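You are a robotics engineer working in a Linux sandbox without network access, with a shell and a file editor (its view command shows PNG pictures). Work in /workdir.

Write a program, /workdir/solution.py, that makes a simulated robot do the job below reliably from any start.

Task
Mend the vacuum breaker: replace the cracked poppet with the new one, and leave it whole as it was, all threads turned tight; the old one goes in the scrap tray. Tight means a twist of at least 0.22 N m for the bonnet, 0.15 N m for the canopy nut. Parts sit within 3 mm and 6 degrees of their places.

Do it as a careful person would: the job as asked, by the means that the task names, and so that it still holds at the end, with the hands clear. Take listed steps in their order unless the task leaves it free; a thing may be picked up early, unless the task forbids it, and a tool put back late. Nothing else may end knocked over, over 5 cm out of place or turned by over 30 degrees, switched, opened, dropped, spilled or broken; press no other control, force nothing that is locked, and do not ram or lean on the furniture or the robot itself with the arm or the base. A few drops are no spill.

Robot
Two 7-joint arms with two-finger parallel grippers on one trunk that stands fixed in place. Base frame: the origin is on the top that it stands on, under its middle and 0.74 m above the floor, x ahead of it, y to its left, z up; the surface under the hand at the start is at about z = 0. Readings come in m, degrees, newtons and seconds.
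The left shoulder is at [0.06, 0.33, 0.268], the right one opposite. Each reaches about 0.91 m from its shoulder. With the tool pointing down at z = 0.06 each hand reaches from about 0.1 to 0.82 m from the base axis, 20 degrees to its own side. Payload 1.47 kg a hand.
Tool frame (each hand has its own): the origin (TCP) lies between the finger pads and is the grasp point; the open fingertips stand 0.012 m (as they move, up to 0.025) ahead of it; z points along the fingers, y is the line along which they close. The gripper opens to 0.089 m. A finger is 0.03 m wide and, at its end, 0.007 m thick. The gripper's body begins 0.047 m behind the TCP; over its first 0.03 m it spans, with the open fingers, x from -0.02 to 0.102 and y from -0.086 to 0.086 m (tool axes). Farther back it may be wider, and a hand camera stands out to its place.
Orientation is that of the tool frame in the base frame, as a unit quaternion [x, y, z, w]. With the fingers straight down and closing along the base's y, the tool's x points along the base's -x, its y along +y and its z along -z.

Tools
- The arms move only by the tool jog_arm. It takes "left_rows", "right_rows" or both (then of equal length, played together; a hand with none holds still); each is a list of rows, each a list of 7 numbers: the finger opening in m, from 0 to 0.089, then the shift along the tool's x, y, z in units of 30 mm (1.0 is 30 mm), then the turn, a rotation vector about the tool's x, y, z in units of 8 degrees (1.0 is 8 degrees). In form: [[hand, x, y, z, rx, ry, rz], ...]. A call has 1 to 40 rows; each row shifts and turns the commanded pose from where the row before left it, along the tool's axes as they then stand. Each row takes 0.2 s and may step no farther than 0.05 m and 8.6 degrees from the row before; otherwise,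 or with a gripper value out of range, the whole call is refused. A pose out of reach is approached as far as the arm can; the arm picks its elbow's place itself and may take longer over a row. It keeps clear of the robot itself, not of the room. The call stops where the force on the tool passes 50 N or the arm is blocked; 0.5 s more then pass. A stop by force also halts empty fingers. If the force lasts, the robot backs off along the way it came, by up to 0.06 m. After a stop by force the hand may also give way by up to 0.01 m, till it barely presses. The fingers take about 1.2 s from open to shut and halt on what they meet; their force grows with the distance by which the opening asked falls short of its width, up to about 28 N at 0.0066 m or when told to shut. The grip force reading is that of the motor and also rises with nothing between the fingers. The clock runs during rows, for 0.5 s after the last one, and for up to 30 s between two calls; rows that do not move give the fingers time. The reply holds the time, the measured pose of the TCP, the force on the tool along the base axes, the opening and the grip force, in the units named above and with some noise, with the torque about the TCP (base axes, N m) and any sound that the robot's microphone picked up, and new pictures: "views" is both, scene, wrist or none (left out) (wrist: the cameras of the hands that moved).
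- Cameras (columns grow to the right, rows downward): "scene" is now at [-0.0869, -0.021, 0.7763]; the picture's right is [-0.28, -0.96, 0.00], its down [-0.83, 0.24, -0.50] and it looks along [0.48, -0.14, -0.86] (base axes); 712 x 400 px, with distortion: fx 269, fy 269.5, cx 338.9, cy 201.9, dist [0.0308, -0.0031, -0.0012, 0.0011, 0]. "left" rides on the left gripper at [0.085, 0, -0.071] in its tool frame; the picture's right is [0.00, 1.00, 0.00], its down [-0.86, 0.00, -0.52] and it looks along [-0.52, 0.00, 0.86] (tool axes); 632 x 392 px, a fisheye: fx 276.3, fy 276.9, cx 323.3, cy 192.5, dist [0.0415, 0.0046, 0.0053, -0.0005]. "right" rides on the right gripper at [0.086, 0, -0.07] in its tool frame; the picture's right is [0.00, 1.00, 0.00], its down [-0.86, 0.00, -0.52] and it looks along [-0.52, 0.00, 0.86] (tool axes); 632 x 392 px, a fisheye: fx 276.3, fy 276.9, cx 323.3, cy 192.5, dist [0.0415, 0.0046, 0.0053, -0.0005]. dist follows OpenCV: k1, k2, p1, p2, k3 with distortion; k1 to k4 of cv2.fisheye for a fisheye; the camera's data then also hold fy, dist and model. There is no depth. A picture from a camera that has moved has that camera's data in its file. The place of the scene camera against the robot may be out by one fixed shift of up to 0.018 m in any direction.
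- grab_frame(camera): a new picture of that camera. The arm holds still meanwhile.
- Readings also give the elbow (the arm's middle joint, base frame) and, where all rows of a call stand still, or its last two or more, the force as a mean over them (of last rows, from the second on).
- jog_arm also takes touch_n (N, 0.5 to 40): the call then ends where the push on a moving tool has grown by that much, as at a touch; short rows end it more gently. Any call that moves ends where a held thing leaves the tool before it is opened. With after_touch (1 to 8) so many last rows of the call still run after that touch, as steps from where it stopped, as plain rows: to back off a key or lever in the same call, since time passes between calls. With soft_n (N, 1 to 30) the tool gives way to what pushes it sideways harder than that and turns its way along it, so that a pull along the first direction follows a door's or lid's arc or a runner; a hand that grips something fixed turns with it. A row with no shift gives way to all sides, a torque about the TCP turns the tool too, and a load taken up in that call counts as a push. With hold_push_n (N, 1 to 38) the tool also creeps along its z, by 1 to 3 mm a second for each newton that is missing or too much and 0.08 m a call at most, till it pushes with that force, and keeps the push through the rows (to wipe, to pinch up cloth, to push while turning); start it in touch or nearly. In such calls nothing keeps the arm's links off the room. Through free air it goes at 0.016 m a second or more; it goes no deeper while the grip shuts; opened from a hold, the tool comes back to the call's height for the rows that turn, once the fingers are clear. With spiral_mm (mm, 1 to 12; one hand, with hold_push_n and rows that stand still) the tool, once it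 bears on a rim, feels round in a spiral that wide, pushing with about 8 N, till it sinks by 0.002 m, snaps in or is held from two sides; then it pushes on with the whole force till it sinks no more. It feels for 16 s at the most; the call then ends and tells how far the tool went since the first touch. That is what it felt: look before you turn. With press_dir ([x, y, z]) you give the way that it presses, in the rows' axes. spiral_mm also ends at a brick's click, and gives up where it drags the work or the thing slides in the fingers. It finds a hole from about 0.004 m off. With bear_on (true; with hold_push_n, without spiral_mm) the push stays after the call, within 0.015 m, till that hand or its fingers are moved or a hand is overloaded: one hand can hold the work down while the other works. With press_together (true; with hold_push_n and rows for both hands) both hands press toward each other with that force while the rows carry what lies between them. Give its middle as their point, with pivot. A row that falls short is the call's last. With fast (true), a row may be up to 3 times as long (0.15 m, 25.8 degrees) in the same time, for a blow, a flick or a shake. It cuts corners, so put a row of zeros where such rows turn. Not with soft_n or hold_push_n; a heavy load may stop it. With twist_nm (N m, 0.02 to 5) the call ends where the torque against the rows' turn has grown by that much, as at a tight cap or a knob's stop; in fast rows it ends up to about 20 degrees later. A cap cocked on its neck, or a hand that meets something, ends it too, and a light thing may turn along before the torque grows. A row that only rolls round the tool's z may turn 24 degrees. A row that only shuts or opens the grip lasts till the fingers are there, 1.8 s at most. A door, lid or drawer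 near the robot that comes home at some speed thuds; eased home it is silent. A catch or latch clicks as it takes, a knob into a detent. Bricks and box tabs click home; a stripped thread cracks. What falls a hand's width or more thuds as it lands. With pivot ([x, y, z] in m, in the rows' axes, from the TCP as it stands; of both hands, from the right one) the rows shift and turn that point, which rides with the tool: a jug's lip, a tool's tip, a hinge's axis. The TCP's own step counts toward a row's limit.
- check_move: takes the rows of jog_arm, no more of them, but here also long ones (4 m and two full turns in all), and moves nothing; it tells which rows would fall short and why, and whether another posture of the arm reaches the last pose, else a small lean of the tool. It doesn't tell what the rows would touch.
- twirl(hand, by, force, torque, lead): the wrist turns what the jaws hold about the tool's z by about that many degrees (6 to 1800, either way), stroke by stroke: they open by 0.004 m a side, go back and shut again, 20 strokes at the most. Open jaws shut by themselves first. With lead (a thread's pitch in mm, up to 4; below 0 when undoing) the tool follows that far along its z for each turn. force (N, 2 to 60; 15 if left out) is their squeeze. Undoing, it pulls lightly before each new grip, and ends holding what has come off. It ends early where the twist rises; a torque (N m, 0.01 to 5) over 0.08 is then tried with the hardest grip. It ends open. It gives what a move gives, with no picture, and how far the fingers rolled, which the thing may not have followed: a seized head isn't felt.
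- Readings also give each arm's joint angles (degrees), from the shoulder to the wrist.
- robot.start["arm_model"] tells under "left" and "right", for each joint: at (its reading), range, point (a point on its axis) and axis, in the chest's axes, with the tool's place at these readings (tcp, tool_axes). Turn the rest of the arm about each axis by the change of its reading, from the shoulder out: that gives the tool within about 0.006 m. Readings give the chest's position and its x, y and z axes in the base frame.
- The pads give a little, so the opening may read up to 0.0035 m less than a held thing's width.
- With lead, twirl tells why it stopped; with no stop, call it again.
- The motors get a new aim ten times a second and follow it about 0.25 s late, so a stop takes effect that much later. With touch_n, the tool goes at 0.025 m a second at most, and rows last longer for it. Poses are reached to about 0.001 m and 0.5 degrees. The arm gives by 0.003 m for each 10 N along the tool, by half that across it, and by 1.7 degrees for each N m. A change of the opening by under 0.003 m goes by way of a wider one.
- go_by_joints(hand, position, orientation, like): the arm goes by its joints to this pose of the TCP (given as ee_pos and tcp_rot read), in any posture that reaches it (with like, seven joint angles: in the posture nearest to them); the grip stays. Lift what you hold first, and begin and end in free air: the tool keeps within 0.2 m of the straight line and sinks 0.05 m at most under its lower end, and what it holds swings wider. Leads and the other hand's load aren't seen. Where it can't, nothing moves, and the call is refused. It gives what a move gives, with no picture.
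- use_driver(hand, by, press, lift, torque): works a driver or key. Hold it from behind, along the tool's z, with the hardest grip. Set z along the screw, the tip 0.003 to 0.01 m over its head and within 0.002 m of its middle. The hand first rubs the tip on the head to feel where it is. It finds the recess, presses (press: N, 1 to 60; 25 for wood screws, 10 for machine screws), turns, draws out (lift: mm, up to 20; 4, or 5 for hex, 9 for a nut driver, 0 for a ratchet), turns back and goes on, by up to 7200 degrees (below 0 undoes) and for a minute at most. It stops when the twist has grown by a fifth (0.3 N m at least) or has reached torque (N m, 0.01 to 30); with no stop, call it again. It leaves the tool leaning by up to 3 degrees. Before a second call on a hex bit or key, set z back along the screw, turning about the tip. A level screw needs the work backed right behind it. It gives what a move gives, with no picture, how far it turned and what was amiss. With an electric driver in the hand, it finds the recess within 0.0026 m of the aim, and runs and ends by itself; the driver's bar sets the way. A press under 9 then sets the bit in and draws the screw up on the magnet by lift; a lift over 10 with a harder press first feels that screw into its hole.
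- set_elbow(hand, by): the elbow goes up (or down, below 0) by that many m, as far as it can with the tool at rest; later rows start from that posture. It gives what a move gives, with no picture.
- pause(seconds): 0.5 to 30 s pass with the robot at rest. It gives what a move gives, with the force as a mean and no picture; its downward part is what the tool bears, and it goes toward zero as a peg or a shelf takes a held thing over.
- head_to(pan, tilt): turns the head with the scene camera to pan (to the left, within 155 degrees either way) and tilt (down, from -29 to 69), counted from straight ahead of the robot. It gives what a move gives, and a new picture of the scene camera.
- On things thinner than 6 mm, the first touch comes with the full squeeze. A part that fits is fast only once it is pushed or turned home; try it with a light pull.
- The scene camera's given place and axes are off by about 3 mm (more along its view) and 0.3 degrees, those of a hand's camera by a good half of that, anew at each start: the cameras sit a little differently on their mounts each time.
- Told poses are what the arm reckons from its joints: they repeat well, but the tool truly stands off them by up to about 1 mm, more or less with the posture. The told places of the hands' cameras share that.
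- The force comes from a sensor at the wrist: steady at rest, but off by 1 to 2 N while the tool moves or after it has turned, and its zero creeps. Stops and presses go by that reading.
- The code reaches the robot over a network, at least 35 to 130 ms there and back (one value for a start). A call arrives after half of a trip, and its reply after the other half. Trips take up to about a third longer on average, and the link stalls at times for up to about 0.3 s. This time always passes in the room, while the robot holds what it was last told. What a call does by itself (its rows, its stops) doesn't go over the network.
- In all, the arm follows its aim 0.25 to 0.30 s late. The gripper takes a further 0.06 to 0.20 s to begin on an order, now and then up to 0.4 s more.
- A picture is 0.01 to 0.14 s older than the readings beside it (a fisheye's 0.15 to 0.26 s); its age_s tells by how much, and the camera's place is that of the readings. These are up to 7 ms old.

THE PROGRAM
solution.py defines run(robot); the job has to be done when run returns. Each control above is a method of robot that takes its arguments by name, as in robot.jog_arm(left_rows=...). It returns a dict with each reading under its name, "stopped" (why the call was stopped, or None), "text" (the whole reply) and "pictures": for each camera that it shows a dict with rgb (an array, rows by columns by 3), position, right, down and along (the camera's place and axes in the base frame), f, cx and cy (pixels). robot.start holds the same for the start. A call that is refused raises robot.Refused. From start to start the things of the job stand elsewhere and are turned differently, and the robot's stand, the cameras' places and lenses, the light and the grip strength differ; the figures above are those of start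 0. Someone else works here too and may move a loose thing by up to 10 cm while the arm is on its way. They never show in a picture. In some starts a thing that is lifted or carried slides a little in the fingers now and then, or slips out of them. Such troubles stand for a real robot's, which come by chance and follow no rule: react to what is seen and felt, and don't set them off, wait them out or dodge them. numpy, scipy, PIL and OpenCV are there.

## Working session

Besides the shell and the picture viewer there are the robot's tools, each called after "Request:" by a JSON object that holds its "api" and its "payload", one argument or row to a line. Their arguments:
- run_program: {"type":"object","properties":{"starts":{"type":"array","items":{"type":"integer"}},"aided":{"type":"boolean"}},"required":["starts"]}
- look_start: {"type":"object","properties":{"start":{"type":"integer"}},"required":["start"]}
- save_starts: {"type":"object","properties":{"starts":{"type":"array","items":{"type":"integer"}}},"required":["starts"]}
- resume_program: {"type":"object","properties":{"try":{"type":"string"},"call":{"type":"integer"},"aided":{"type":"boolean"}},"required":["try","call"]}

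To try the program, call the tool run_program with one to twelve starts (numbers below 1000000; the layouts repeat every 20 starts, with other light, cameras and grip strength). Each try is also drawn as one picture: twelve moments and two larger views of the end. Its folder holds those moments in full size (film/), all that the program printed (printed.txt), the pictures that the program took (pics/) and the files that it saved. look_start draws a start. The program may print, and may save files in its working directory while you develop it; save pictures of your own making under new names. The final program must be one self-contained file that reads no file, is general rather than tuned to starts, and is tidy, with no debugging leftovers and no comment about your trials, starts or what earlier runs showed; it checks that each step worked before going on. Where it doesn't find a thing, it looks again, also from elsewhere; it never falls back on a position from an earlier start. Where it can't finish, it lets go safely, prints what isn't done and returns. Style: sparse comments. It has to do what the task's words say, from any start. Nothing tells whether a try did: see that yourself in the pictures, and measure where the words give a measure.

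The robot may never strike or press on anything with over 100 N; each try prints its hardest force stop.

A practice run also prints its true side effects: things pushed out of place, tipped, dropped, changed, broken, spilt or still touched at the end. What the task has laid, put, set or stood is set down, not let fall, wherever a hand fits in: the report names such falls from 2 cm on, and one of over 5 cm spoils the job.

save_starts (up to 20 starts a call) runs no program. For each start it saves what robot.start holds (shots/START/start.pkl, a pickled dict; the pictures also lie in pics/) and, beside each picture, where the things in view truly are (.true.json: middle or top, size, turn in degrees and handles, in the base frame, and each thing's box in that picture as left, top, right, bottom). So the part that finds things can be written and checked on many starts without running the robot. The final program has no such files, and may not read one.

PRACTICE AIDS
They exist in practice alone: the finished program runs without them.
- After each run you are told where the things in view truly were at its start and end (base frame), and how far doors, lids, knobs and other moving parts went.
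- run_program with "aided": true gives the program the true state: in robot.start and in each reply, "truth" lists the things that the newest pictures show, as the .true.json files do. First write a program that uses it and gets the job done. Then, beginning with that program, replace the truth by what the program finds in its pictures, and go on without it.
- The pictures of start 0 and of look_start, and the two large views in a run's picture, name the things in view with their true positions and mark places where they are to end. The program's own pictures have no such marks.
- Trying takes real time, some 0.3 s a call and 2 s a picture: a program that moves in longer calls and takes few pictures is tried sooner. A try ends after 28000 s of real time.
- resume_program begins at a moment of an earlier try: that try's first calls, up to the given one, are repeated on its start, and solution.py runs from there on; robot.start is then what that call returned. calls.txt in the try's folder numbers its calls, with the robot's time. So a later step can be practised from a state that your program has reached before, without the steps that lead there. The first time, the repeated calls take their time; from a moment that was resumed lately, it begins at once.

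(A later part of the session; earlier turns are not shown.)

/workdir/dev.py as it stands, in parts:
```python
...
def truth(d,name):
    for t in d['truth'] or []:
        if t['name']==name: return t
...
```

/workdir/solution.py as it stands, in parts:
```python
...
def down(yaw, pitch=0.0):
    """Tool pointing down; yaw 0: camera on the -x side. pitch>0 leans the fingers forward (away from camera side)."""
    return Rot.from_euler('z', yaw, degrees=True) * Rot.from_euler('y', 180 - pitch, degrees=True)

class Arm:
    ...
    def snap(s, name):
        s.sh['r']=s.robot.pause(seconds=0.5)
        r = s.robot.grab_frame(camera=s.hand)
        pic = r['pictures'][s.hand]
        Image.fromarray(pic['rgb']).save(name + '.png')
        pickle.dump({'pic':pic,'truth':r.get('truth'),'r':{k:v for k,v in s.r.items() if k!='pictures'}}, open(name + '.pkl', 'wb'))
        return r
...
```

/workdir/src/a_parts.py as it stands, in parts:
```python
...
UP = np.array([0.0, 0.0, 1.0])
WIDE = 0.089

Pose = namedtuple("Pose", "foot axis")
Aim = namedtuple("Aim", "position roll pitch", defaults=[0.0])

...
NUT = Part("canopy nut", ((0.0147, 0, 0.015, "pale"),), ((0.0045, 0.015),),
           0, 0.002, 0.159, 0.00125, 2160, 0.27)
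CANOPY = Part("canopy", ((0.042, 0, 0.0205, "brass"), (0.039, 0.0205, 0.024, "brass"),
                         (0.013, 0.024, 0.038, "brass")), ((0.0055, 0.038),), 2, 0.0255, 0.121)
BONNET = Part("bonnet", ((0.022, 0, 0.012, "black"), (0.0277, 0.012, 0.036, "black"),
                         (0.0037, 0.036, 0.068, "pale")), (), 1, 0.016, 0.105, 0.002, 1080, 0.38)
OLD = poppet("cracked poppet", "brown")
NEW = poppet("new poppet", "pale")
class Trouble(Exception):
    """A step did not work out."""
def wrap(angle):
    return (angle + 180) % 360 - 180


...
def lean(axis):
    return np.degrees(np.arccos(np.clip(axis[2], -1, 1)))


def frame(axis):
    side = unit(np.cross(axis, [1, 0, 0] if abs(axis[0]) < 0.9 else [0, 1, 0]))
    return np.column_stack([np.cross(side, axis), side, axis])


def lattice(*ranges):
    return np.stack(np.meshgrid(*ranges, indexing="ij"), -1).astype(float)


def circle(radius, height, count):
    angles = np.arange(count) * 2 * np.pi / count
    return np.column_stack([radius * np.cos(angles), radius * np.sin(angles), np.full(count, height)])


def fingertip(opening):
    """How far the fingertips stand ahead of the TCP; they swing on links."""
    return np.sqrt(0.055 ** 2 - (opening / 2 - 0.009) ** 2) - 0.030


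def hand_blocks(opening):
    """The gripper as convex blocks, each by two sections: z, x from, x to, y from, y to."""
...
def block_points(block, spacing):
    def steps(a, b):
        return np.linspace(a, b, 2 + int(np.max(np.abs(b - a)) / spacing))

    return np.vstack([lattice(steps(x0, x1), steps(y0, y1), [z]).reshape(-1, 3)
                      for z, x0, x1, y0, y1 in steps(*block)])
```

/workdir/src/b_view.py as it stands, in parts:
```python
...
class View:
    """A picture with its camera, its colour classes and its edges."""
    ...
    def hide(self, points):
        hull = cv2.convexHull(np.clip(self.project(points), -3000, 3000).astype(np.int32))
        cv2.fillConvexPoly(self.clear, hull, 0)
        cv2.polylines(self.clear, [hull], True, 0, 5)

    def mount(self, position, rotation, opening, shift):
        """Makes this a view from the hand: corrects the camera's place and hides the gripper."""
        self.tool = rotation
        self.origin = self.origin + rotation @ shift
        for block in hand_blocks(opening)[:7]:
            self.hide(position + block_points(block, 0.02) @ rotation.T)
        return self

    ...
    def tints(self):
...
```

View /workdir/m.png

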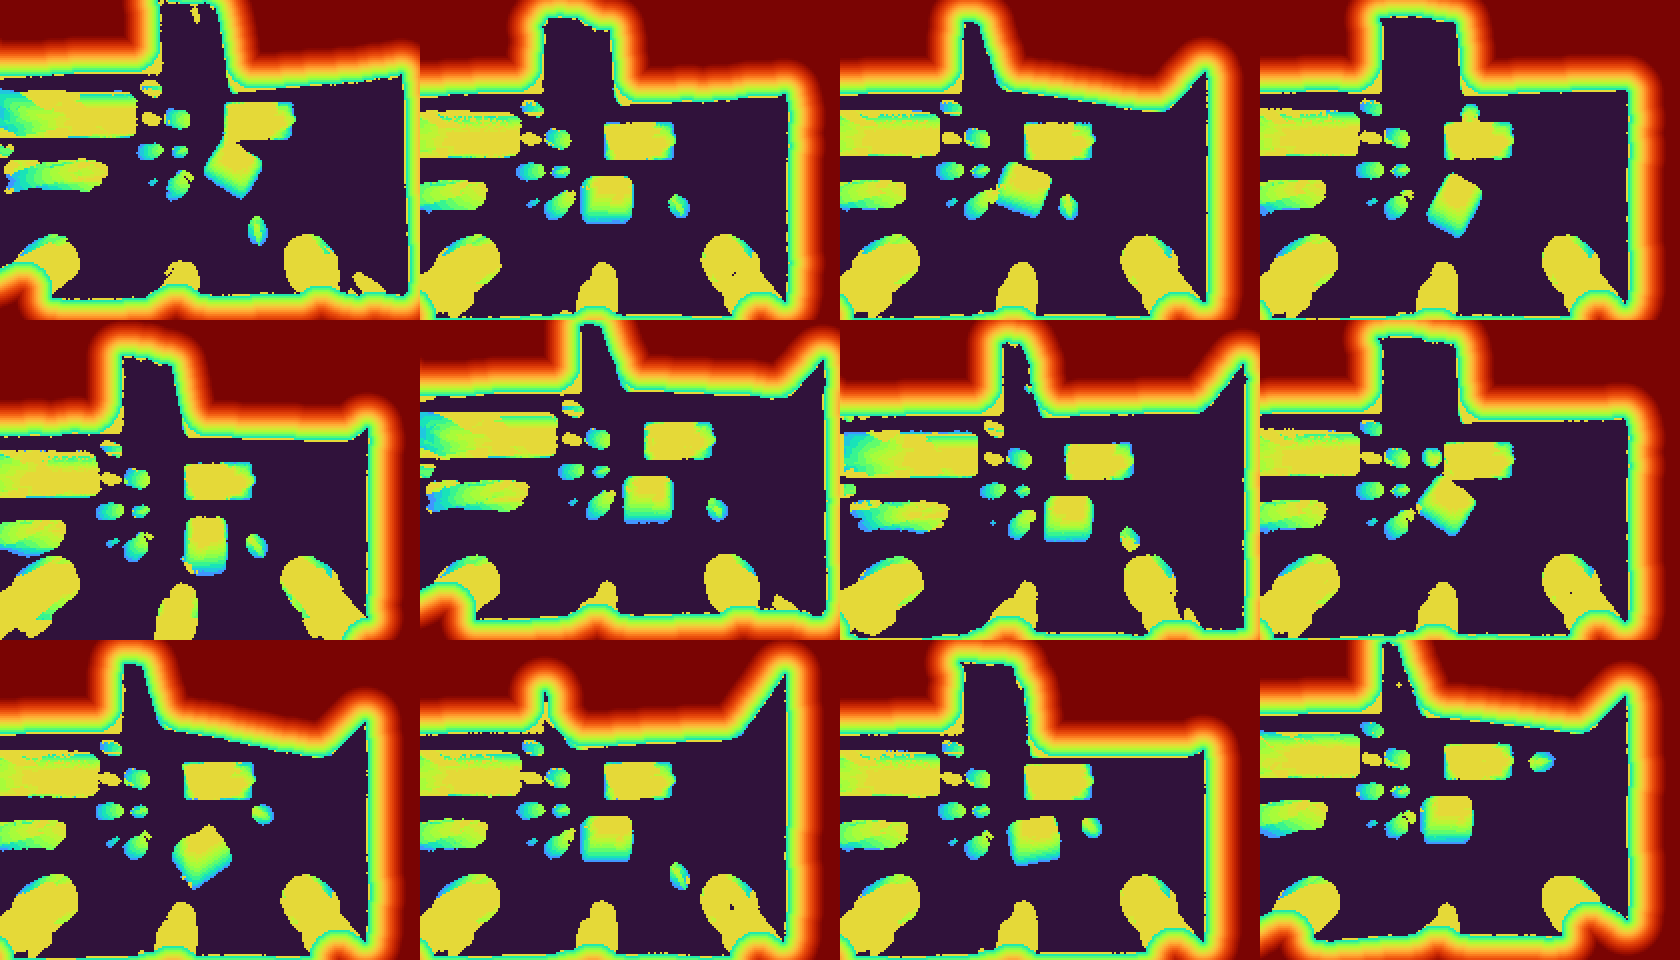

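```bash
cd /workdir && cat > src/d_bench.py <<'E'


class Bench:
    """A chart of the bench top: a cell is free where the mat shows in enough pictures."""

    CELL = 0.005
    CORNER = np.array([-0.15, -0.7])

    def __init__(self):
        self.cells = lattice(np.arange(self.CORNER[0], 0.8, self.CELL),
                             np.arange(self.CORNER[1], 0.6, self.CELL), [0])[:, :, 0]
        self.heights = np.zeros(self.cells.shape[:2], np.float32)

    def votes(self, views):
        return sum(view.at((view.tints["mat"] - 0.4) * view.clear, self.cells) for view in views)

    def chart(self, views):
        """The wider a covered patch, the taller it is taken to be; leaflets and walls rise steeply."""
        covered = ndimage.binary_opening(self.votes(views) <= 0, border_value=1)
        depth = self.distance(~covered)
        broad, wide = (self.distance(depth > size) < size for size in (0.035, 0.075))
        steep = np.minimum(0.02 + 2.7 * self.distance(~wide), 0.27)
        self.heights = np.select([wide, broad, covered], [steep, 0.1, 0.055]).astype(np.float32)

    def around(self, point, radius):
        return np.linalg.norm(self.cells[..., :2] - point[:2], axis=-1) <= radius

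    def index(self, points):
        index = np.rint((points[..., :2] - self.CORNER) / self.CELL).astype(int)
        return tuple(np.moveaxis(np.clip(index, 0, np.array(self.heights.shape) - 1), -1, 0))

    def distance(self, marked):
        if not marked.any():
            return np.full(marked.shape, np.inf)
        return ndimage.distance_transform_edt(~marked) * self.CELL

    def widen(self, heights, margin):
        steps = np.arange(-round(margin / self.CELL), round(margin / self.CELL) + 1) * self.CELL
        return cv2.dilate(heights, (np.hypot(*np.meshgrid(steps, steps)) < margin + 0.002).astype(np.uint8))
E
cat > src/e_arm.py <<'E'


class Dropped(Trouble):
    """The part is no longer between the fingers."""


def raised(aim, height):
    return aim._replace(position=aim.position + height * UP)


def forward_kinematics(start, hand, angles):
    model = start["arm_model"][hand]
    position, axes = np.array(model["tcp"], float), np.array(model["tool_axes"], float)
    for angle, at, point, axis in reversed(list(zip(angles, model["at"], model["point"], model["axis"]))):
        turn = Rotation.from_rotvec(np.radians(angle - at) * np.array(axis))
        position, axes = turn.apply(position - point) + point, turn.apply(axes)
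    chest = np.array(start["chest axes"])
    return start["chest position"] + position @ chest, Rotation.from_matrix((axes @ chest).T)


class Arm:
    """The left arm. An aim's roll is about its last joint's angle; its pitch tips the camera side down."""

    def __init__(self, robot):
        self.robot = robot
        self.reading = robot.start
        self.shoulder = np.add(robot.start["chest position"], robot.start["arm_model"]["left"]["point"][1])
        self.grip = WIDE

    @property
    def position(self):
        return np.array(self.reading["left_ee_pos"], float)

    @property
    def rotation(self):
        return Rotation.from_quat(self.reading["left_tcp_rot"])

    @property
    def opening(self):
        return self.reading["left_opening"]

    @property
    def force(self):
        return np.array(self.reading.get("left_mean force", self.reading["left_force"]), float)

    @property
    def twist(self):
        return self.reading["left_torque"][2]

    @property
    def aim(self):
        _, across, along = self.rotation.as_matrix().T
        yaw = np.degrees(np.arctan2(-across[0], across[1]))
        pitch = np.degrees(np.arctan2(along @ np.cross(across, UP), -along[2]))
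        return Aim(self.position, self.roll_for(yaw, self.position), pitch)

    def roll_for(self, yaw, position):
        x, y, _ = position - self.shoulder
        return wrap(yaw - np.degrees(np.arctan2(y, x)) - 180)

    def rotation_of(self, aim):
        yaw = aim.roll - self.roll_for(0, aim.position)
        return Rotation.from_euler("ZY", [yaw, 180 - aim.pitch], degrees=True)

    def backed(self, aim, distance):
        return aim._replace(position=aim.position - distance * self.rotation_of(aim).apply(UP))

    def line(self, start, goal, step=0.04):
        length = np.linalg.norm(goal.position - start.position)
        swing = wrap(self.roll_for(0, goal.position) - self.roll_for(0, start.position))
        turn = np.hypot(abs(goal.roll - start.roll - swing) + 0.5 * abs(swing), goal.pitch - start.pitch)
        count = int(max(length / step, turn / 7.8)) + 1
        return [Aim(*(a + (b - a) * (i + 1) / count for a, b in zip(start, goal))) for i in range(count)]

    def rows(self, aims):
        position, rotation, rows = self.position, self.rotation, []
        for aim in aims:
            back, rotation = rotation.inv(), self.rotation_of(aim)
            shift, turn = back.apply(aim.position - position), np.degrees((back * rotation).as_rotvec())
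            rows.append([float(value) for value in (self.grip, *shift / 0.03, *turn / 8)])
            position = aim.position
        return rows

    def jog(self, rows, **options):
        """Plays the rows and tells why they were cut short, if they were."""
        for i in range(0, len(rows), 40):
            self.reading = self.robot.jog_arm(left_rows=rows[i:i + 40], **options)
            if self.reading["stopped"]:
                break
        return self.reading["stopped"]

    def rest(self, count=1, **options):
        self.jog([[float(self.grip), 0, 0, 0, 0, 0, 0]] * count, **options)

    def set_grip(self, opening):
        if opening != self.grip:
            self.grip = opening
            self.rest()

    def reaches(self, aims):
        sparse = aims[::-1][::len(aims) // 40 + 1][::-1]
        try:
            return "every row is in reach" in self.robot.check_move(left_rows=self.rows(sparse))["text"]
        except self.robot.Refused:
            return False

    def move(self, goal, step=0.04, **options):
        return self.jog(self.rows(self.line(self.aim, goal, step)), **options)

    def miss(self, goal):
        """The distance from the goal, with a degree counted as a millimetre."""
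        turn = (self.rotation.inv() * self.rotation_of(goal)).magnitude()
        return max(np.linalg.norm(self.position - goal.position), np.degrees(turn) / 1000)

    def settle(self, goal):
        for _ in range(3):
            if self.miss(goal) < 0.0003:
                break
            self.jog(self.rows(self.line(self.aim, goal, 0.02) + [goal]))
        if self.miss(goal) > 0.002:
            raise Trouble("the hand does not get to its place")

    def turn(self, angle, pitch=0.0, rate=23, **options):
        """Rolls about the tool's axis, anticlockwise from above, rising by the pitch for each turn."""
        count = int(abs(angle) / rate) + 1
        step = float(angle / count)
        return self.jog([[float(self.grip), 0, 0, -pitch * step / 360 / 0.03, 0, 0, -step / 8]] * count, **options)
E
cat > src/f_hand.py <<'E'


def surface(part, pose):
    rings = [circle(radius * share, height, 40)
             for radius, bottom, top, _ in part.drums
             for height in np.linspace(bottom, top, 6) for share in np.linspace(0, 1, 10)]
    return pose.foot + np.vstack(rings) @ frame(pose.axis).T


def hand_points(opening):
    return np.vstack([block_points(block, 0.012) for block in hand_blocks(opening)])


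class Worker:
    """Moves the hand over the charted bench, and keeps track of the parts."""

    ROLLS = range(-150, 151, 15)

    def __init__(self, robot):
        self.robot = robot
        self.arm = Arm(robot)
        self.bench = Bench()
        self.camera_shift = np.zeros(3)
        self.breaker = None
        self.tray = None
        self.places = {}
        self.held = None
        self.in_hand = None

    def seated(self, part):
        return Pose(self.breaker + part.seat * UP, UP)

    def held_pose(self):
        rotation = self.arm.rotation
        return Pose(self.arm.position + rotation.apply(self.in_hand.foot), rotation.apply(self.in_hand.axis))

    def hold(self, part, pose):
        back = self.arm.rotation.inv()
        self.held, self.in_hand = part, Pose(back.apply(pose.foot - self.arm.position), back.apply(pose.axis))
        self.places.pop(part, None)

    def grips(self, part):
        return -0.004 < self.arm.opening - part.width < 0.002

    def check_grip(self):
        if self.held and not self.grips(self.held):
            part, self.held = self.held, None
            raise Dropped(f"the {part.name} left the fingers")

    def look(self):
        self.arm.rest(views="wrist")
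        self.check_grip()
        view = View(self.arm.reading["pictures"]["left"])
        return view.mount(self.arm.position, self.arm.rotation.as_matrix(), self.arm.opening, self.camera_shift)

    def heights(self, without=None):
        heights = self.bench.heights.copy()
        if self.tray and without is not self.tray:
            heights[tray_depth(self.tray, self.bench.cells) > -0.003] = 0.03
        if self.breaker is not None:
            heights[self.bench.around(self.breaker, BODY_RADIUS + 0.001)] = RIM
        for part, pose in self.places.items():
            if part is not without:
                points = surface(part, pose)
                np.maximum.at(heights, self.bench.index(points), points[:, 2])
        return heights

    def route(self, goal):
        """A way up, over everything in between and down to the goal."""
        heights = self.bench.widen(self.heights(), 0.02)
        points = hand_points(self.arm.opening)
        if self.held:
            points = np.vstack([points, surface(self.held, self.in_hand)])
        start = self.arm.aim
        aims = [start] + self.arm.line(start, goal, 0.025)
        needs = []
        for aim in aims:
            spread = self.arm.rotation_of(aim).apply(points)
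            needs.append(np.max(heights[self.bench.index(aim.position + spread)] - spread[:, 2]) + 0.018)
        needs = np.maximum(ndimage.maximum_filter1d(needs, 3), [aim.position[2] for aim in aims])
        levels = np.minimum(np.maximum.accumulate(needs), np.maximum.accumulate(needs[::-1])[::-1])
        corners = [start] + [raised(aim, level - aim.position[2]) for aim, level in zip(aims, levels)] + [goal]
        return [aim for pair in zip(corners, corners[1:]) for aim in self.arm.line(*pair)]

    def travel(self, goal):
        stopped = self.arm.jog(self.arm.rows(self.route(goal)))
        if stopped:
            self.arm.rest(5)
        self.check_grip()
        if stopped or self.arm.miss(goal) > 0.006:
            raise Trouble(stopped or "the arm fell short")

    def choose(self, options, opening, standoff, without=None):
        """Of (aim, cost) options, the cheapest that has room for the hand and is in reach."""
        heights = self.heights(without)
        charts = [self.bench.widen(heights, margin) for margin in (0, 0.005, 0.01, 0.015, 0.025)]
        points = hand_points(opening)
        points = np.vstack([points, points - standoff * UP])
        ranked = []
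        for aim, cost in options:
            spread = aim.position + self.arm.rotation_of(aim).apply(points)
            index = self.bench.index(spread)
            tight = sum(np.any(spread[:, 2] < 1.05 * chart[index]) for chart in charts)
            wrist = self.arm.backed(aim, 0.25).position
            if tight < len(charts) and np.linalg.norm(wrist - self.arm.shoulder) < 0.7:
                ranked.append((cost + 0.4 * tight ** 2 + abs(aim.roll - self.arm.aim.roll) / 600, aim))
        for _, aim in sorted(ranked, key=lambda entry: entry[0])[:150]:
            hover = self.arm.backed(aim, standoff)
            if self.arm.reaches(self.route(hover) + self.arm.line(hover, raised(aim, -0.005))):
                return aim
        raise Trouble("there is no way for the hand")

    def grasp_aim(self, part, pose, roll, pitch):
        """Puts the lowest stretch of the pads on the drum to be gripped."""
        _, bottom, top, _ = part.drums[part.gripped]
        spot = pose.foot + pose.axis * (max(part.hold, bottom) + top) / 2
        spot[2] = pose.foot[2] + part.hold if lean(pose.axis) < 30 else max(spot[2] - 0.009, 0.003)
        ahead = np.array([0.011 * np.clip(pitch / 30, -1, 1), 0, fingertip(part.width)])
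        corner = (0.015 - abs(ahead[0])) * abs(np.sin(np.radians(pitch)))
        return self.aim_with(ahead, spot + corner * UP, roll, pitch)

    def aim_with(self, point, spot, roll, pitch):
        """The aim that brings a point of the tool frame to the spot; the roll counts at the spot."""
        position = spot - self.arm.rotation_of(Aim(spot, roll, pitch)).apply(point)
        return Aim(position, self.arm.roll_for(roll - self.arm.roll_for(0, spot), position), pitch)

    def upright_at(self, foot, roll):
        x, _, z = self.in_hand.axis
        return self.aim_with(self.in_hand.foot, foot, roll, np.degrees(np.arctan2(-x, -z)))

    def seize(self, part):
        """One attempt to take the part from where it was last seen."""
        pose = self.places[part]
        opening, standoff = part.width + 0.02, part.height - part.hold + 0.02
        options = [(self.grasp_aim(part, pose, roll, pitch), (pitch != 0) * 2 + abs(pitch) / 15)
                   for roll in self.ROLLS for pitch in (0, -15, 15, -30, 30, -45, -60)]
        self.arm.set_grip(opening)
        grasp = self.choose(options, opening, standoff, part)
        self.travel(self.arm.backed(grasp, standoff))
        seen = self.sight(part)
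        if seen is None:
            return False
        if np.linalg.norm(seen.foot - pose.foot) > 0.01:
            return False
        grasp = grasp._replace(position=grasp.position + seen.foot - pose.foot)
        self.arm.settle(self.arm.backed(grasp, standoff))
        touched = self.arm.move(grasp, 0.005, touch_n=5)
        pose = None if touched else self.sight(part)
        if pose is not None and np.linalg.norm(pose.foot - seen.foot) < 0.005:
            self.arm.settle(grasp._replace(position=grasp.position + (pose.foot - seen.foot) * (1 - UP)))
            self.arm.set_grip(0)
            if self.grips(part):
                self.hold(part, pose)
                self.arm.move(raised(self.arm.aim, 0.02), 0.01)
                self.check_grip()
                return True
            self.arm.set_grip(opening)
        self.arm.move(self.arm.backed(grasp, standoff), 0.02)
        return False

    def pick(self, part):
        """Takes the part straight from above, after standing it on a better spot if need be."""
        for _ in range(8):
            if part not in self.places:
                self.search(part)
            if self.seize(part):
                if abs(self.arm.aim.pitch) < 2 and lean(self.held_pose().axis) < 5:
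                    return
                self.park()
        raise Trouble(f"the {part.name} could not be picked up")

    def lower(self, depth):
        """Goes down until the held part touches; tells whether it did."""
        touched = self.arm.move(raised(self.arm.aim, -depth), 0.002, touch_n=3)
        self.arm.rest()
        self.check_grip()
        return bool(touched)

    def let_go(self, gap=0.012):
        part, pose = self.held, self.held_pose()
        self.places[part], self.held = pose, None
        self.arm.set_grip(part.width + gap)
        self.arm.move(self.arm.backed(self.arm.aim, part.height - part.hold + 0.02), 0.015)

    def free_spots(self, part):
        """Roomy spots near the breaker, best first."""
        cells = self.bench.cells
        room = self.bench.distance(self.heights() > 0) - part.radius
        stretch = np.linalg.norm((cells - self.arm.shoulder)[..., :2], axis=-1)
        bases = np.min([np.linalg.norm((cells - self.arm.shoulder * side)[..., :2], axis=-1)
                        for side in ([1, 1, 0], [0, 0, 0], [1, -1, 0])], axis=0)
        merit = (4 * np.minimum(room, 0.035) + np.minimum(bases, 0.2) - 3 * np.maximum(stretch - 0.62, 0)
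                 - 0.3 * np.linalg.norm(cells - self.breaker, axis=-1))
        merit[(room < 0.012) | (stretch > 0.67) | (cells[..., 0] > self.breaker[0] + 0.02)] = -np.inf
        while np.isfinite(merit.max()):
            spot = cells[np.unravel_index(merit.argmax(), merit.shape)]
            merit[self.bench.around(spot, 0.04)] = -np.inf
            yield spot

    def park(self):
        """Stands the held part on a free spot of the bench."""
        part = self.held
        for spot, _ in zip(self.free_spots(part), range(12)):
            try:
                aim = self.choose([(self.upright_at(spot, roll), 0) for roll in self.ROLLS], part.width + 0.02, 0)
            except Trouble:
                continue
            self.travel(raised(aim, 0.08))
            if self.is_free(spot, part.radius + 0.008):
                self.travel(raised(aim, 0.02))
                if not self.lower(0.03):
                    raise Trouble(f"the {part.name} did not meet the bench")
                self.let_go()
                self.places[part] = Pose(self.places[part].foot * (1 - UP), UP)
                self.sight(part)
                return
        raise Trouble(f"there is no free spot for the {part.name}")
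E
cat > src/g_job.py <<'E'


class Repair(Worker):
    """The steps of the job."""

    SWING = 150

    def over_breaker(self, part, foot, roll):
        return Aim(self.breaker + (foot + part.hold + fingertip(part.width)) * UP, roll)

    def grip_on_breaker(self, part, roll, foot):
        gap = 0.006 if part is OLD else 0.014
        grasp = self.over_breaker(part, foot, roll)
        hover = raised(grasp, max(part.seat + part.height, STUD * (part is not OLD)) - part.seat - part.hold + 0.01)
        self.arm.set_grip(part.width + gap)
        self.travel(hover)
        self.arm.settle(hover)
        self.look()
        if self.arm.move(grasp, 0.004, touch_n=4) and self.arm.miss(grasp) > 0.004:
            self.arm.move(hover)
            raise Trouble(f"the fingers met something above the {part.name}")
        self.arm.set_grip(0)
        self.hold(part, Pose(self.breaker + foot * UP, UP))
        self.check_grip()

    def regrip(self, part, roll, foot):
        self.arm.set_grip(part.width + 0.012)
        self.arm.turn(roll - self.arm.aim.roll)
        self.arm.settle(self.over_breaker(part, foot, roll))
        self.arm.set_grip(0)
        self.hold(part, Pose(self.breaker + foot * UP, UP))
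        self.check_grip()

    def follows_pull(self):
        self.arm.rest(2)
        before, force = self.arm.aim, self.arm.force[2]
        self.arm.jog([[0, 0, 0, -0.002 / 0.03, 0, 0, 0]] * 2 + [[0] * 7] * 3)
        self.check_grip()
        if force - self.arm.force[2] < 3.5 and self.arm.position[2] - before.position[2] > 0.002:
            return True
        self.arm.jog([[0, 0, 0, 0.002 / 0.03, 0, 0, 0]] * 2)
        return False

    def unscrew(self, part):
        strokes = int((part.thread + 120) / (2 * self.SWING + 1)) + 1
        stroke = (part.thread + 120) / strokes
        self.grip_on_breaker(part, -stroke / 2, part.seat)
        self.look()
        for count in range(1, strokes + 6):
            self.arm.turn(stroke, part.pitch, 12 if count == 1 else 20)
            if self.follows_pull():
                return
            self.regrip(part, -stroke / 2, part.seat + min(count * stroke, part.thread) / 360 * part.pitch)
        raise Trouble(f"the {part.name} does not come off")

    def take_off(self, part):
        if part.thread:
            self.unscrew(part)
        else:
            self.grip_on_breaker(part, 0, part.seat)
            self.look()
        self.arm.move(raised(self.arm.aim, entry(part) + 0.018 - self.held_pose().foot[2]), 0.005, touch_n=8)
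        self.inspect_held()

    def insert(self, part):
        rest = part.seat + part.thread / 360 * part.pitch
        roll = 0
        self.travel(self.upright_at(self.breaker + (entry(part) + 0.018) * UP, roll))
        self.inspect_held()
        self.arm.settle(self.upright_at(self.breaker + (entry(part) + 0.008) * UP, roll))
        self.lower(entry(part) + 0.014 - rest)
        if self.held_pose().foot[2] > rest + 0.0025:
            self.arm.rest(3, hold_push_n=4, spiral_mm=3)
            self.lower(self.held_pose().foot[2] + 0.006 - rest)
        self.look()

    def screw(self, part):
        turned = 0
        while turned < part.thread + 1000:
            self.regrip(part, self.SWING, part.seat + max(part.thread - turned, 0) / 360 * part.pitch)
            slow = turned == 0 or turned + 2 * self.SWING > part.thread - 100
            push = {"hold_push_n": 3} if turned < 500 else {}
            stopped = self.arm.turn(-2 * self.SWING + 30, part.pitch, 8 if slow else 16, twist_nm=0.12, **push)
            self.check_grip()
            turned += self.SWING - self.arm.aim.roll
            if stopped and self.arm.twist > 0.08:
                break
        for _ in range(15):
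            if self.arm.twist > part.torque:
                break
            self.arm.turn(-3)
        self.let_go()
        self.places[part] = self.seated(part)
        self.look()

    def scrap(self):
        spot = self.tray.centre + 0.004 * UP
        aim = self.choose([(self.upright_at(spot, roll), 0) for roll in self.ROLLS], 0.03, 0, self.tray)
        self.travel(raised(aim, 0.1))
        self.sight_tray()
        spot = self.tray.centre + 0.004 * UP
        aim = self.choose([(self.upright_at(spot, roll), 0) for roll in self.ROLLS], 0.03, 0, self.tray)
        self.travel(raised(aim, 0.045))
        self.sight_tray()
        self.lower(0.055)
        self.let_go()
        self.sight(OLD)

    def park_right_arm(self):
        angles = [30, 0, 0, 35, 0, 100, float(np.clip(self.robot.start["right_joint angles"][6], -120, 120))]
        position, rotation = forward_kinematics(self.robot.start, "right", angles)
        self.robot.go_by_joints(hand="right", position=position.tolist(),
                                orientation=rotation.as_quat().tolist(), like=angles)

    def work(self):
        self.park_right_arm()
        self.survey()
        for part in (NUT, CANOPY, BONNET):
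            self.take_off(part)
            self.park()
        self.take_off(OLD)
        self.scrap()
        for part in (NEW, BONNET, CANOPY, NUT):
            self.pick(part)
            self.insert(part)
            if part.thread:
                self.screw(part)
            else:
                self.let_go(0.005 if part is NEW else 0.012)
                self.look()
        self.arm.move(raised(self.arm.aim, 0.08))


def entry(part):
    return STUD if part in (NUT, CANOPY) else RIM


def run(robot):
    Repair(robot).work()
E
python - <<'E'
s=open('/workdir/src/a_parts.py').read()
s=s.replace("WIDE = 0.089\n","WIDE = 0.089\nBODY_RADIUS, RIM, STUD = 0.03, 0.117, 0.173\nTRAY_HALF, TRAY_TOP = np.array([0.055, 0.045]), 0.028\n").replace('Aim = named','Tray = namedtuple("Tray", "centre yaw")\nAim = named')
s=s.replace('''def fingertip(''','''def tray_depth(tray, points):
    """How far the points lie within the tray's outline, seen from above."""
    local = (points - tray.centre) @ Rotation.from_euler("z", tray.yaw, degrees=True).as_matrix()
    return np.min(TRAY_HALF - np.abs(local[..., :2]), axis=-1)


def fingertip(''')
open('/workdir/src/a_parts.py','w').write(s)
E
cat > w_log.py <<'E'


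# ---------------- development wrapper ----------------
import pickle, sys, traceback, time
from PIL import Image
np.set_printoptions(precision=4, suppress=True, linewidth=200)
NAMES = {'canopy nut': 'nut', 'canopy': 'can', 'bonnet': 'bon', 'cracked poppet': 'old', 'new poppet': 'new', 'scrap tray': 'tray'}
LOG = []
def log(*a):
    with open('log.txt', 'a') as f: print(*a, file=f)
def stack():
    f = sys._getframe(); out = []; part = None
    while f:
        n = f.f_code.co_name
        if n == 'run': break
        if n not in ('stack', 'call', 'jog', 'work', '<lambda>', '<listcomp>', 'inner'): out.append(n)
        p = f.f_locals.get('part')
        if part is None and isinstance(p, Part): part = p
        f = f.f_back
    return out[::-1], part
class Proxy:
    def __init__(s, robot):
        s.robot = robot; s.start = robot.start; s.Refused = robot.Refused; s.n = 0; s.truth = {}; s.job = None; s.checks = 0; s.note(robot.start)
    def note(s, r):
        out = ''
        for t in r.get('truth') or []:
            if t['name'] in NAMES:
                if s.truth.get(t['name']) != t: out += f" {NAMES[t['name']]}:{t['centre']},{t['yaw']:.0f},{t['tilt']}"
                s.truth[t['name']] = t
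        return out
    def __getattr__(s, name):
        def call(**kw):
            r = getattr(s.robot, name)(**kw); s.n += 1
            st, part = stack()
            if name == 'check_move':
                if 'every row' not in r['text']: log(s.n, '   check', r['text'][:260].replace('\n', ' '))
                return r
            if 'left_ee_pos' in r:
                ex = [l for l in r['text'].split('\n') if not l.startswith(('left', 'right', 'chest', 'head', 'time_s', 'stop'))]
                log(s.n, r['time_s'], NAMES[part.name] if part else '-', '.'.join(st), r['left_ee_pos'], 'q7', r['left_joint angles'][6], 'F', r.get('left_mean force', r['left_force']), 'Tz', r['left_torque'][2], 'o', r['left_opening'], s.note(r), ('STOP ' + r['stopped'][:150]) if r['stopped'] else '', str(ex)[:300] if ex else '')
            for cam, pic in (r.get('pictures') or {}).items():
                tag = [x for x in st if x not in ('look', 'rest')]
                f = f"v{s.n:03d}_{NAMES[part.name] if part else 'x'}_{'-'.join(tag[-2:])}"
                Image.fromarray(pic['rgb']).save(f + '.png'); j = s.job
                pickle.dump({'pic': {k: v for k, v in pic.items() if k != 'rgb'}, 'truth': r.get('truth'), 'r': {k: v for k, v in r.items() if k != 'pictures'}, 'shift': j.camera_shift, 'breaker': j.breaker,
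                             'held': j.held and (j.held.name, tuple(j.in_hand)), 'places': {p.name: tuple(v) for p, v in j.places.items()}}, open(f + '.pkl', 'wb'))
            return r
        return call
_init = Worker.__init__
def init(self, robot):
    _init(self, robot); robot.job = self
Worker.__init__ = init
_run = run
def run(robot):
    p = Proxy(robot)
    try: _run(p)
    except Exception:
        print(traceback.format_exc()[-400:]); log(traceback.format_exc())
        after(p)
def after(p): pass
E
cat > w_truth.py <<'E'
def tpose(self, part):
    t = self.robot.truth[part.name]
    if t['tilt'] > 8: raise RuntimeError('toppled ' + str(t))
    return Pose(np.array(t['centre']) - part.height / 2 * UP, UP)
def survey(self):
    self.robot.head_to(pan=-12, tilt=60)
    self.breaker = np.array(self.robot.truth['canopy']['centre']) * (1 - UP)
    self.places = {p: self.seated(p) for p in (OLD, BONNET, CANOPY, NUT)}
    views = []
    for roll, z in [(-135, .26), (-45, .26), (45, .26), (135, .26), (120, .21), (0, .21), (-120, .21)]:
        self.arm.turn(roll - self.arm.aim.roll); self.arm.move(Aim(self.breaker + z * UP, roll)); views.append(self.look())
    self.arm.move(raised(self.arm.aim, 0.06))
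    for d, roll in (([-0.14, 0.1, 0.25], -90), ([-0.14, -0.07, 0.25], 0), ([-0.14, -0.07, 0.25], 100)):
        self.travel(Aim(self.breaker + d, roll)); views.append(self.look())
    for v in views: v.hide(np.vstack([surface(p, self.places[p]) for p in (CANOPY, NUT)]))
    self.bench.chart(views)
    t = self.robot.truth['scrap tray']; self.tray = Tray(np.array(t['centre']) * (1 - UP), t['yaw'])
    self.places[NEW] = tpose(self, NEW)
    self.bench.heights[tray_depth(self.tray, self.bench.cells) > -0.012] = 0
    self.bench.heights[self.bench.around(self.places[NEW].foot, 0.036) & ~self.bench.around(self.breaker, 0.042)] = 0
    np.save('heights.npy', self.heights())
def sight(self, part):
    self.look()
    if not any(t['name'] == part.name for t in self.arm.reading['truth']): self.robot.head_to(pan=-12, tilt=60)
    self.places[part] = tpose(self, part); return self.places[part]
def sight_tray(self):
    self.look(); t = self.robot.truth['scrap tray']; self.tray = Tray(np.array(t['centre']) * (1 - UP), t['yaw'])
def is_free(self, spot, r):
    self.look(); return True
def inspect_held(self):
    self.look(); p = tpose(self, self.held); q = self.held_pose()
    log('   held error', (p.foot - q.foot) * 1000)
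    if np.abs(p.foot - q.foot).max() > 0.002: self.hold(self.held, Pose(np.where(np.abs(p.foot - q.foot) > 0.002, p.foot, q.foot), UP))
for f in (survey, sight, sight_tray, is_free, inspect_held): setattr(Worker, f.__name__, f)
def after(p):
    j = p.job; j.held = None; j.arm.set_grip(WIDE if j.arm.position[2] > 0.2 else 0.06); j.arm.move(raised(j.arm.aim, max(0.25 - j.arm.position[2], 0))); p.head_to(pan=-12, tilt=60)
    for roll in (-120, 0, 120): j.arm.turn(roll - j.arm.aim.roll); j.look()
E
cat src/*.py w_log.py w_truth.py > solution.py && python -c "import solution"
```

```text
(no output)
```

Request:
{"api": "run_program", "payload": {
  "starts": [2,4,7,16],
  "aided": true
}}

```text
start 2: the program ran to its end; ended at 12931 s after 11656 calls; force stops 0; side effects: none; picture: runs/012_start2/film.png
truly, at the start (base frame, m): new poppet middle [0.206, -0.2, 0.029], turned 27.0 degrees; canopy middle [0.37, -0.073, 0.14], turned -90.0 degrees; canopy nut middle [0.37, -0.073, 0.167], turned -90.0 degrees; scrap top [0.23, -0.023, 0.004], turned -90.0 degrees; faucet handle middle [0.375, 0.092, 0.017], turned -90.0 degrees; leaflet middle [0.572, -0.248, 0.133], turned -86.0 degrees; blue cartridge middle [0.295, 0.092, 0.025], turned -90.0 degrees; red button middle [0.375, 0.167, 0.008], turned -90.0 degrees; spout cap middle [0.45, 0.162, 0.01], turned -90.0 degrees; bonnet nut middle [0.295, 0.167, 0.011], turned -90.0 degrees; handle flange middle [0.215, 0.092, 0.019], turned -90.0 degrees; scrap tray middle [0.23, -0.023, 0.014], turned -90.0 degrees; seat seal middle [0.215, 0.167, 0.005], turned -90.0 degrees
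truly, at the end (base frame, m): canopy middle [0.369, -0.073, 0.14], turned 106.0 degrees; bonnet middle [0.37, -0.073, 0.139], turned -91.0 degrees; canopy nut middle [0.37, -0.073, 0.167], turned -144.0 degrees; cracked poppet middle [0.23, -0.024, 0.033], turned -103.0 degrees; scrap top [0.23, -0.023, 0.004], turned -90.0 degrees; faucet handle middle [0.375, 0.092, 0.017], turned -90.0 degrees; scrap tray middle [0.23, -0.023, 0.014], turned -90.0 degrees; blue cartridge middle [0.295, 0.092, 0.025], turned -90.0 degrees; leaflet middle [0.572, -0.248, 0.133], turned -86.0 degrees; handle flange middle [0.215, 0.092, 0.019], turned -90.0 degrees; red button middle [0.375, 0.167, 0.008], turned -90.0 degrees; bonnet nut middle [0.295, 0.167, 0.011], turned -90.0 degrees; spout cap middle [0.45, 0.162, 0.01], turned -90.0 degrees; seat seal middle [0.215, 0.167, 0.005], turned -90.0 degrees

start 4: the program ran to its end; ended at 11421 s after 10557 calls; force stops 0; side effects: none; picture: runs/012_start4/film.png
truly, at the start (base frame, m): new poppet middle [0.438, -0.078, 0.029], turned -21.0 degrees; canopy middle [0.37, -0.073, 0.14], turned -90.0 degrees; bonnet middle [0.37, -0.073, 0.139], turned -90.0 degrees; canopy nut middle [0.37, -0.073, 0.167], turned -90.0 degrees; scrap top [0.216, -0.042, 0.004], turned 151.0 degrees; faucet handle middle [0.375, 0.092, 0.017], turned -90.0 degrees; blue cartridge middle [0.295, 0.092, 0.025], turned -90.0 degrees; red button middle [0.375, 0.167, 0.008], turned -90.0 degrees; spout cap middle [0.45, 0.162, 0.01], turned -90.0 degrees; bonnet nut middle [0.295, 0.167, 0.011], turned -90.0 degrees; leaflet middle [0.591, -0.263, 0.133], turned -87.0 degrees; handle flange middle [0.215, 0.092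, 0.019], turned -90.0 degrees; seat seal middle [0.215, 0.167, 0.005], turned -90.0 degrees; scrap tray middle [0.216, -0.042, 0.014], turned 151.0 degrees; swivel spout middle [0.235, 0.34, 0.053], turned 0.0 degrees
truly, at the end (base frame, m): canopy middle [0.37, -0.074, 0.14], turned 121.0 degrees; bonnet middle [0.37, -0.073, 0.139], turned 24.0 degrees; canopy nut middle [0.37, -0.073, 0.167], turned -99.0 degrees; cracked poppet middle [0.216, -0.042, 0.033], turned -90.0 degrees; scrap top [0.216, -0.042, 0.004], turned 151.0 degrees; faucet handle middle [0.375, 0.092, 0.017], turned -90.0 degrees; scrap tray middle [0.216, -0.042, 0.014], turned 151.0 degrees; blue cartridge middle [0.295, 0.092, 0.025], turned -90.0 degrees; handle flange middle [0.215, 0.092, 0.019], turned -90.0 degrees; leaflet middle [0.591, -0.263, 0.133], turned -87.0 degrees; red button middle [0.375, 0.167, 0.008], turned -90.0 degrees; bonnet nut middle [0.295, 0.167, 0.011], turned -90.0 degrees; spout cap middle [0.45, 0.162, 0.01], turned -90.0 degrees; seat seal middle [0.215, 0.167, 0.005], turned -90.0 degrees

start 7: the program ran to its end; ended at 10269 s after 9289 calls; force stops 0; side effects: none; picture: runs/012_start7/film.png
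truly, at the start (base frame, m): new poppet middle [0.245, -0.295, 0.029], turned -170.0 degrees; canopy middle [0.42, -0.173, 0.14], turned -90.0 degrees; canopy nut middle [0.42, -0.173, 0.167], turned -90.0 degrees; scrap top [0.28, -0.123, 0.004], turned -90.0 degrees; faucet handle middle [0.425, -0.008, 0.017], turned -90.0 degrees; blue cartridge middle [0.345, -0.008, 0.025], turned -90.0 degrees; bonnet nut middle [0.345, 0.067, 0.011], turned -90.0 degrees; red button middle [0.425, 0.067, 0.008], turned -90.0 degrees; handle flange middle [0.265, -0.008, 0.019], turned -90.0 degrees; spout cap middle [0.5, 0.062, 0.01], turned -90.0 degrees; seat seal middle [0.265, 0.067, 0.005], turned -90.0 degrees; scrap tray middle [0.28, -0.123, 0.014], turned -90.0 degrees; leaflet middle [0.638, -0.274, 0.133], turned -92.0 degrees; swivel spout middle [0.285, 0.24, 0.053], turned 0.0 degrees
truly, at the end (base frame, m): canopy middle [0.42, -0.173, 0.14], turned 120.0 degrees; bonnet middle [0.42, -0.173, 0.139], turned -121.0 degrees; canopy nut middle [0.42, -0.173, 0.167], turned -141.0 degrees; cracked poppet middle [0.281, -0.124, 0.033], turned -100.0 degrees; scrap top [0.28, -0.123, 0.004], turned -90.0 degrees; leaflet middle [0.638, -0.274, 0.133], turned -92.0 degrees; faucet handle middle [0.425, -0.008, 0.017], turned -90.0 degrees; scrap tray middle [0.28, -0.123, 0.014], turned -90.0 degrees; blue cartridge middle [0.345, -0.008, 0.025], turned -90.0 degrees; handle flange middle [0.265, -0.008, 0.019], turned -90.0 degrees; red button middle [0.425, 0.067, 0.008], turned -90.0 degrees; bonnet nut middle [0.345, 0.067, 0.011], turned -90.0 degrees; spout cap middle [0.5, 0.062, 0.01], turned -90.0 degrees; seat seal middle [0.265, 0.067, 0.005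], turned -90.0 degrees

start 16: the program ran to its end; ended at 16053 s after 14892 calls; force stops 0; side effects: none; picture: runs/012_start16/film.png
truly, at the start (base frame, m): new poppet middle [0.128, -0.204, 0.029], turned -99.0 degrees; canopy middle [0.37, -0.073, 0.14], turned -90.0 degrees; bonnet middle [0.37, -0.073, 0.139], turned -90.0 degrees; canopy nut middle [0.37, -0.073, 0.167], turned -90.0 degrees; scrap top [0.23, -0.023, 0.004], turned -90.0 degrees; leaflet middle [0.563, -0.132, 0.133], turned -86.0 degrees; scrap tray middle [0.23, -0.023, 0.014], turned -90.0 degrees; faucet handle middle [0.375, 0.092, 0.017], turned -90.0 degrees; spout cap middle [0.45, 0.162, 0.01], turned -90.0 degrees
truly, at the end (base frame, m): canopy middle [0.371, -0.073, 0.14], turned 114.0 degrees; bonnet middle [0.37, -0.073, 0.139], turned -105.0 degrees; canopy nut middle [0.37, -0.073, 0.167], turned -131.0 degrees; cracked poppet middle [0.23, -0.024, 0.033], turned -99.0 degrees; scrap top [0.23, -0.023, 0.004], turned -90.0 degrees; leaflet middle [0.563, -0.132, 0.133], turned -86.0 degrees; faucet handle middle [0.375, 0.092, 0.017], turned -90.0 degrees; scrap tray middle [0.23, -0.023, 0.014], turned -90.0 degrees; blue cartridge middle [0.295, 0.092, 0.025], turned -90.0 degrees; handle flange middle [0.215, 0.092, 0.019], turned -90.0 degrees; red button middle [0.375, 0.167, 0.008], turned -90.0 degrees; bonnet nut middle [0.295, 0.167, 0.011], turned -90.0 degrees; spout cap middle [0.45, 0.162, 0.01], turned -90.0 degrees; seat seal middle [0.215, 0.167, 0.005], turned -90.0 degrees
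```

```bash
cd /workdir; cd runs/012_start2; wc -l log.txt calls.txt; grep -c check log.txt; grep check log.txt | cut -c1-300 | sed -n '1,3p;200,202p'; awk '{print $3}' calls.txt | sort | uniq -c | sort -rn | head -5; sed -n '1,4p;500,503p' calls.txt | cut -c1-200; du -sh .
```

```text
  11655 log.txt
  11656 calls.txt
  23311 total
0
  11656 s
1 2.4 s go_by_joints
2 3.6 s head_to
3 4.5 s jog_arm
4 6.3 s jog_arm
500 728.4 s jog_arm
501 729.2 s jog_arm
502 730.2 s jog_arm
503 731.2 s jog_arm
39M	.
```

```bash
cd /workdir/runs/012_start2; awk '{print $3,$4}' log.txt | sort | uniq -c | sort -rn | head -8; sed -n '28,52p' log.txt | cut -c1-250; sed -n '500,506p' log.txt | cut -c1-330
```

```text
   2382 bon screw.regrip.settle
   2056 bon screw.regrip.set_grip.rest
   1898 nut screw.regrip.settle
   1472 nut screw.regrip.set_grip.rest
   1029 bon screw.turn
   1028 bon screw.regrip.turn
    742 nut screw.turn
    736 nut screw.regrip.turn
28 35.5 - survey.look.rest [0.2294, -0.1435, 0.2509] q7 1.8 F [0.64, 0.08, -0.66] Tz -0.12 o 0.0887   
29 39.2 - survey.travel [0.2299, -0.1435, 0.2496] q7 102.2 F [0.9, 0.0, -0.9] Tz -0.14 o 0.0887   
30 40.0 - survey.look.rest [0.2299, -0.1435, 0.2496] q7 102.2 F [0.82, -0.11, -0.79] Tz -0.14 o 0.0887   
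31 41.9 nut take_off.unscrew.grip_on_breaker.set_grip.rest [0.2299, -0.1435, 0.2496] q7 102.2 F [0.88, -0.01, -0.74] Tz -0.13 o 0.0431   
32 48.9 nut take_off.unscrew.grip_on_breaker.travel [0.3708, -0.0723, 0.2086] q7 -138.9 F [-0.3, -0.1, 0.1] Tz 0.02 o 0.0431   
33 49.9 nut take_off.unscrew.grip_on_breaker.settle [0.3693, -0.0731, 0.2084] q7 -138.7 F [-0.1, 0.2, 0.1] Tz 0.02 o 0.0431   
34 50.9 nut take_off.unscrew.grip_on_breaker.settle [0.3701, -0.0735, 0.2083] q7 -138.5 F [-0.3, 0.1, 0.2] Tz 0.01 o 0.0431   
35 51.9 nut take_off.unscrew.grip_on_breaker.settle [0.3706, -0.0722, 0.2096] q7 -138.9 F [-0.2, -0.1, 0.1] Tz 0.02 o 0.0431   
36 52.7 nut take_off.unscrew.grip_on_breaker.look.rest [0.3706, -0.0722, 0.2095] q7 -138.9 F [-0.2, -0.1, 0.13] Tz 0.02 o 0.0431   
37 54.8 nut take_off.unscrew.grip_on_breaker.move [0.3688, -0.0734, 0.1851] q7 -137.9 F [0.1, 0.2, 0.3] Tz 0.0 o 0.0431   
38 56.2 nut take_off.unscrew.grip_on_breaker.set_grip.rest [0.3687, -0.0729, 0.185] q7 -137.9 F [0.03, 0.92, 0.28] Tz 0.01 o 0.0288   
39 57.0 nut take_off.unscrew.look.rest [0.3687, -0.0729, 0.185] q7 -137.9 F [0.26, 2.06, 0.36] Tz 0.01 o 0.0288   
40 62.5 nut take_off.unscrew.turn [0.3702, -0.0722, 0.186] q7 144.0 F [1.5, 4.0, 1.1] Tz -0.13 o 0.0288  nut:[0.37, -0.073, 0.168],-165,0  
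41 63.5 nut take_off.unscrew.follows_pull.rest [0.3702, -0.0722, 0.186] q7 144.0 F [1.83, 3.93, 1.24] Tz -0.13 o 0.0288   
42 65.1 nut take_off.unscrew.follows_pull [0.3702, -0.0722, 0.186] q7 144.0 F [4.47, 0.6, -5.75] Tz -0.14 o 0.0288   
43 66.1 nut take_off.unscrew.follows_pull [0.3702, -0.0722, 0.186] q7 144.0 F [2.1, 3.6, 1.0] Tz -0.14 o 0.0288   
44 67.9 nut take_off.unscrew.regrip.set_grip.rest [0.3702, -0.0722, 0.186] q7 144.1 F [0.82, 0.24, -0.78] Tz -0.12 o 0.0412   
45 71.1 nut take_off.unscrew.regrip.turn [0.3691, -0.0733, 0.1852] q7 -137.6 F [0.0, 0.3, 0.1] Tz 0.01 o 0.0412   
46 72.1 nut take_off.unscrew.regrip.settle [0.3703, -0.0733, 0.1869] q7 -137.4 F [-0.1, 0.1, -0.1] Tz 0.0 o 0.0412   
47 73.1 nut take_off.unscrew.regrip.settle [0.3691, -0.0729, 0.1859] q7 -137.1 F [0.1, -0.3, 0.0] Tz 0.0 o 0.0412   
48 74.1 nut take_off.unscrew.regrip.settle [0.3702, -0.0732, 0.1868] q7 -137.2 F [-0.1, 0.3, 0.1] Tz 0.0 o 0.0412   
49 75.3 nut take_off.unscrew.regrip.set_grip.rest [0.3702, -0.0731, 0.1868] q7 -137.2 F [-0.13, 0.26, 0.24] Tz 0.0 o 0.0301   
50 79.8 nut take_off.unscrew.turn [0.3702, -0.0731, 0.1879] q7 143.8 F [1.5, -1.1, -3.4] Tz -0.1 o 0.0301  nut:[0.37, -0.073, 0.169],120,0  
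51 80.8 nut take_off.unscrew.follows_pull.rest [0.3702, -0.0731, 0.1879] q7 143.8 F [1.3, -0.71, -3.73] Tz -0.1 o 0.0301   
52 82.4 nut take_off.unscrew.follows_pull [0.3702, -0.0731, 0.1879] q7 143.7 F [3.56, -3.61, -11.19] Tz -0.11 o 0.0301   
501 729.2 bon screw.regrip.turn [0.3703, -0.0726, 0.1427] q7 152.1 F [0.1, 0.3, 0.3] Tz 0.0 o 0.0673   
502 730.2 bon screw.regrip.settle [0.3703, -0.0726, 0.1426] q7 151.6 F [0.0, 0.0, 0.0] Tz 0.0 o 0.0673   
503 731.2 bon screw.regrip.settle [0.3701, -0.0737, 0.1424] q7 151.7 F [-0.1, 0.2, 0.1] Tz 0.0 o 0.0673   
504 732.2 bon screw.regrip.settle [0.3689, -0.0735, 0.1435] q7 152.2 F [0.1, 0.0, 0.0] Tz 0.0 o 0.0673   
505 734.0 bon screw.regrip.set_grip.rest [0.3702, -0.0724, 0.1437] q7 152.2 F [-0.03, 2.3, 1.7] Tz -0.01 o 0.0555   
506 734.8 bon screw.turn [0.3703, -0.0726, 0.1436] q7 151.1 F [1.0, 0.1, 0.0] Tz -0.29 o 0.0555  bon:[0.37, -0.073, 0.139],-89,0 STOP stopped in row 2 (left hand): the torque grew by the amount asked; the commanded pose is now the measured one 
507 736.0 bon screw.regrip.set_grip.rest [0.3702, -0.0727, 0.1435] q7 151.8 F [0.23, 0.08, 0.09] Tz -0.01 o 0.0667   
```

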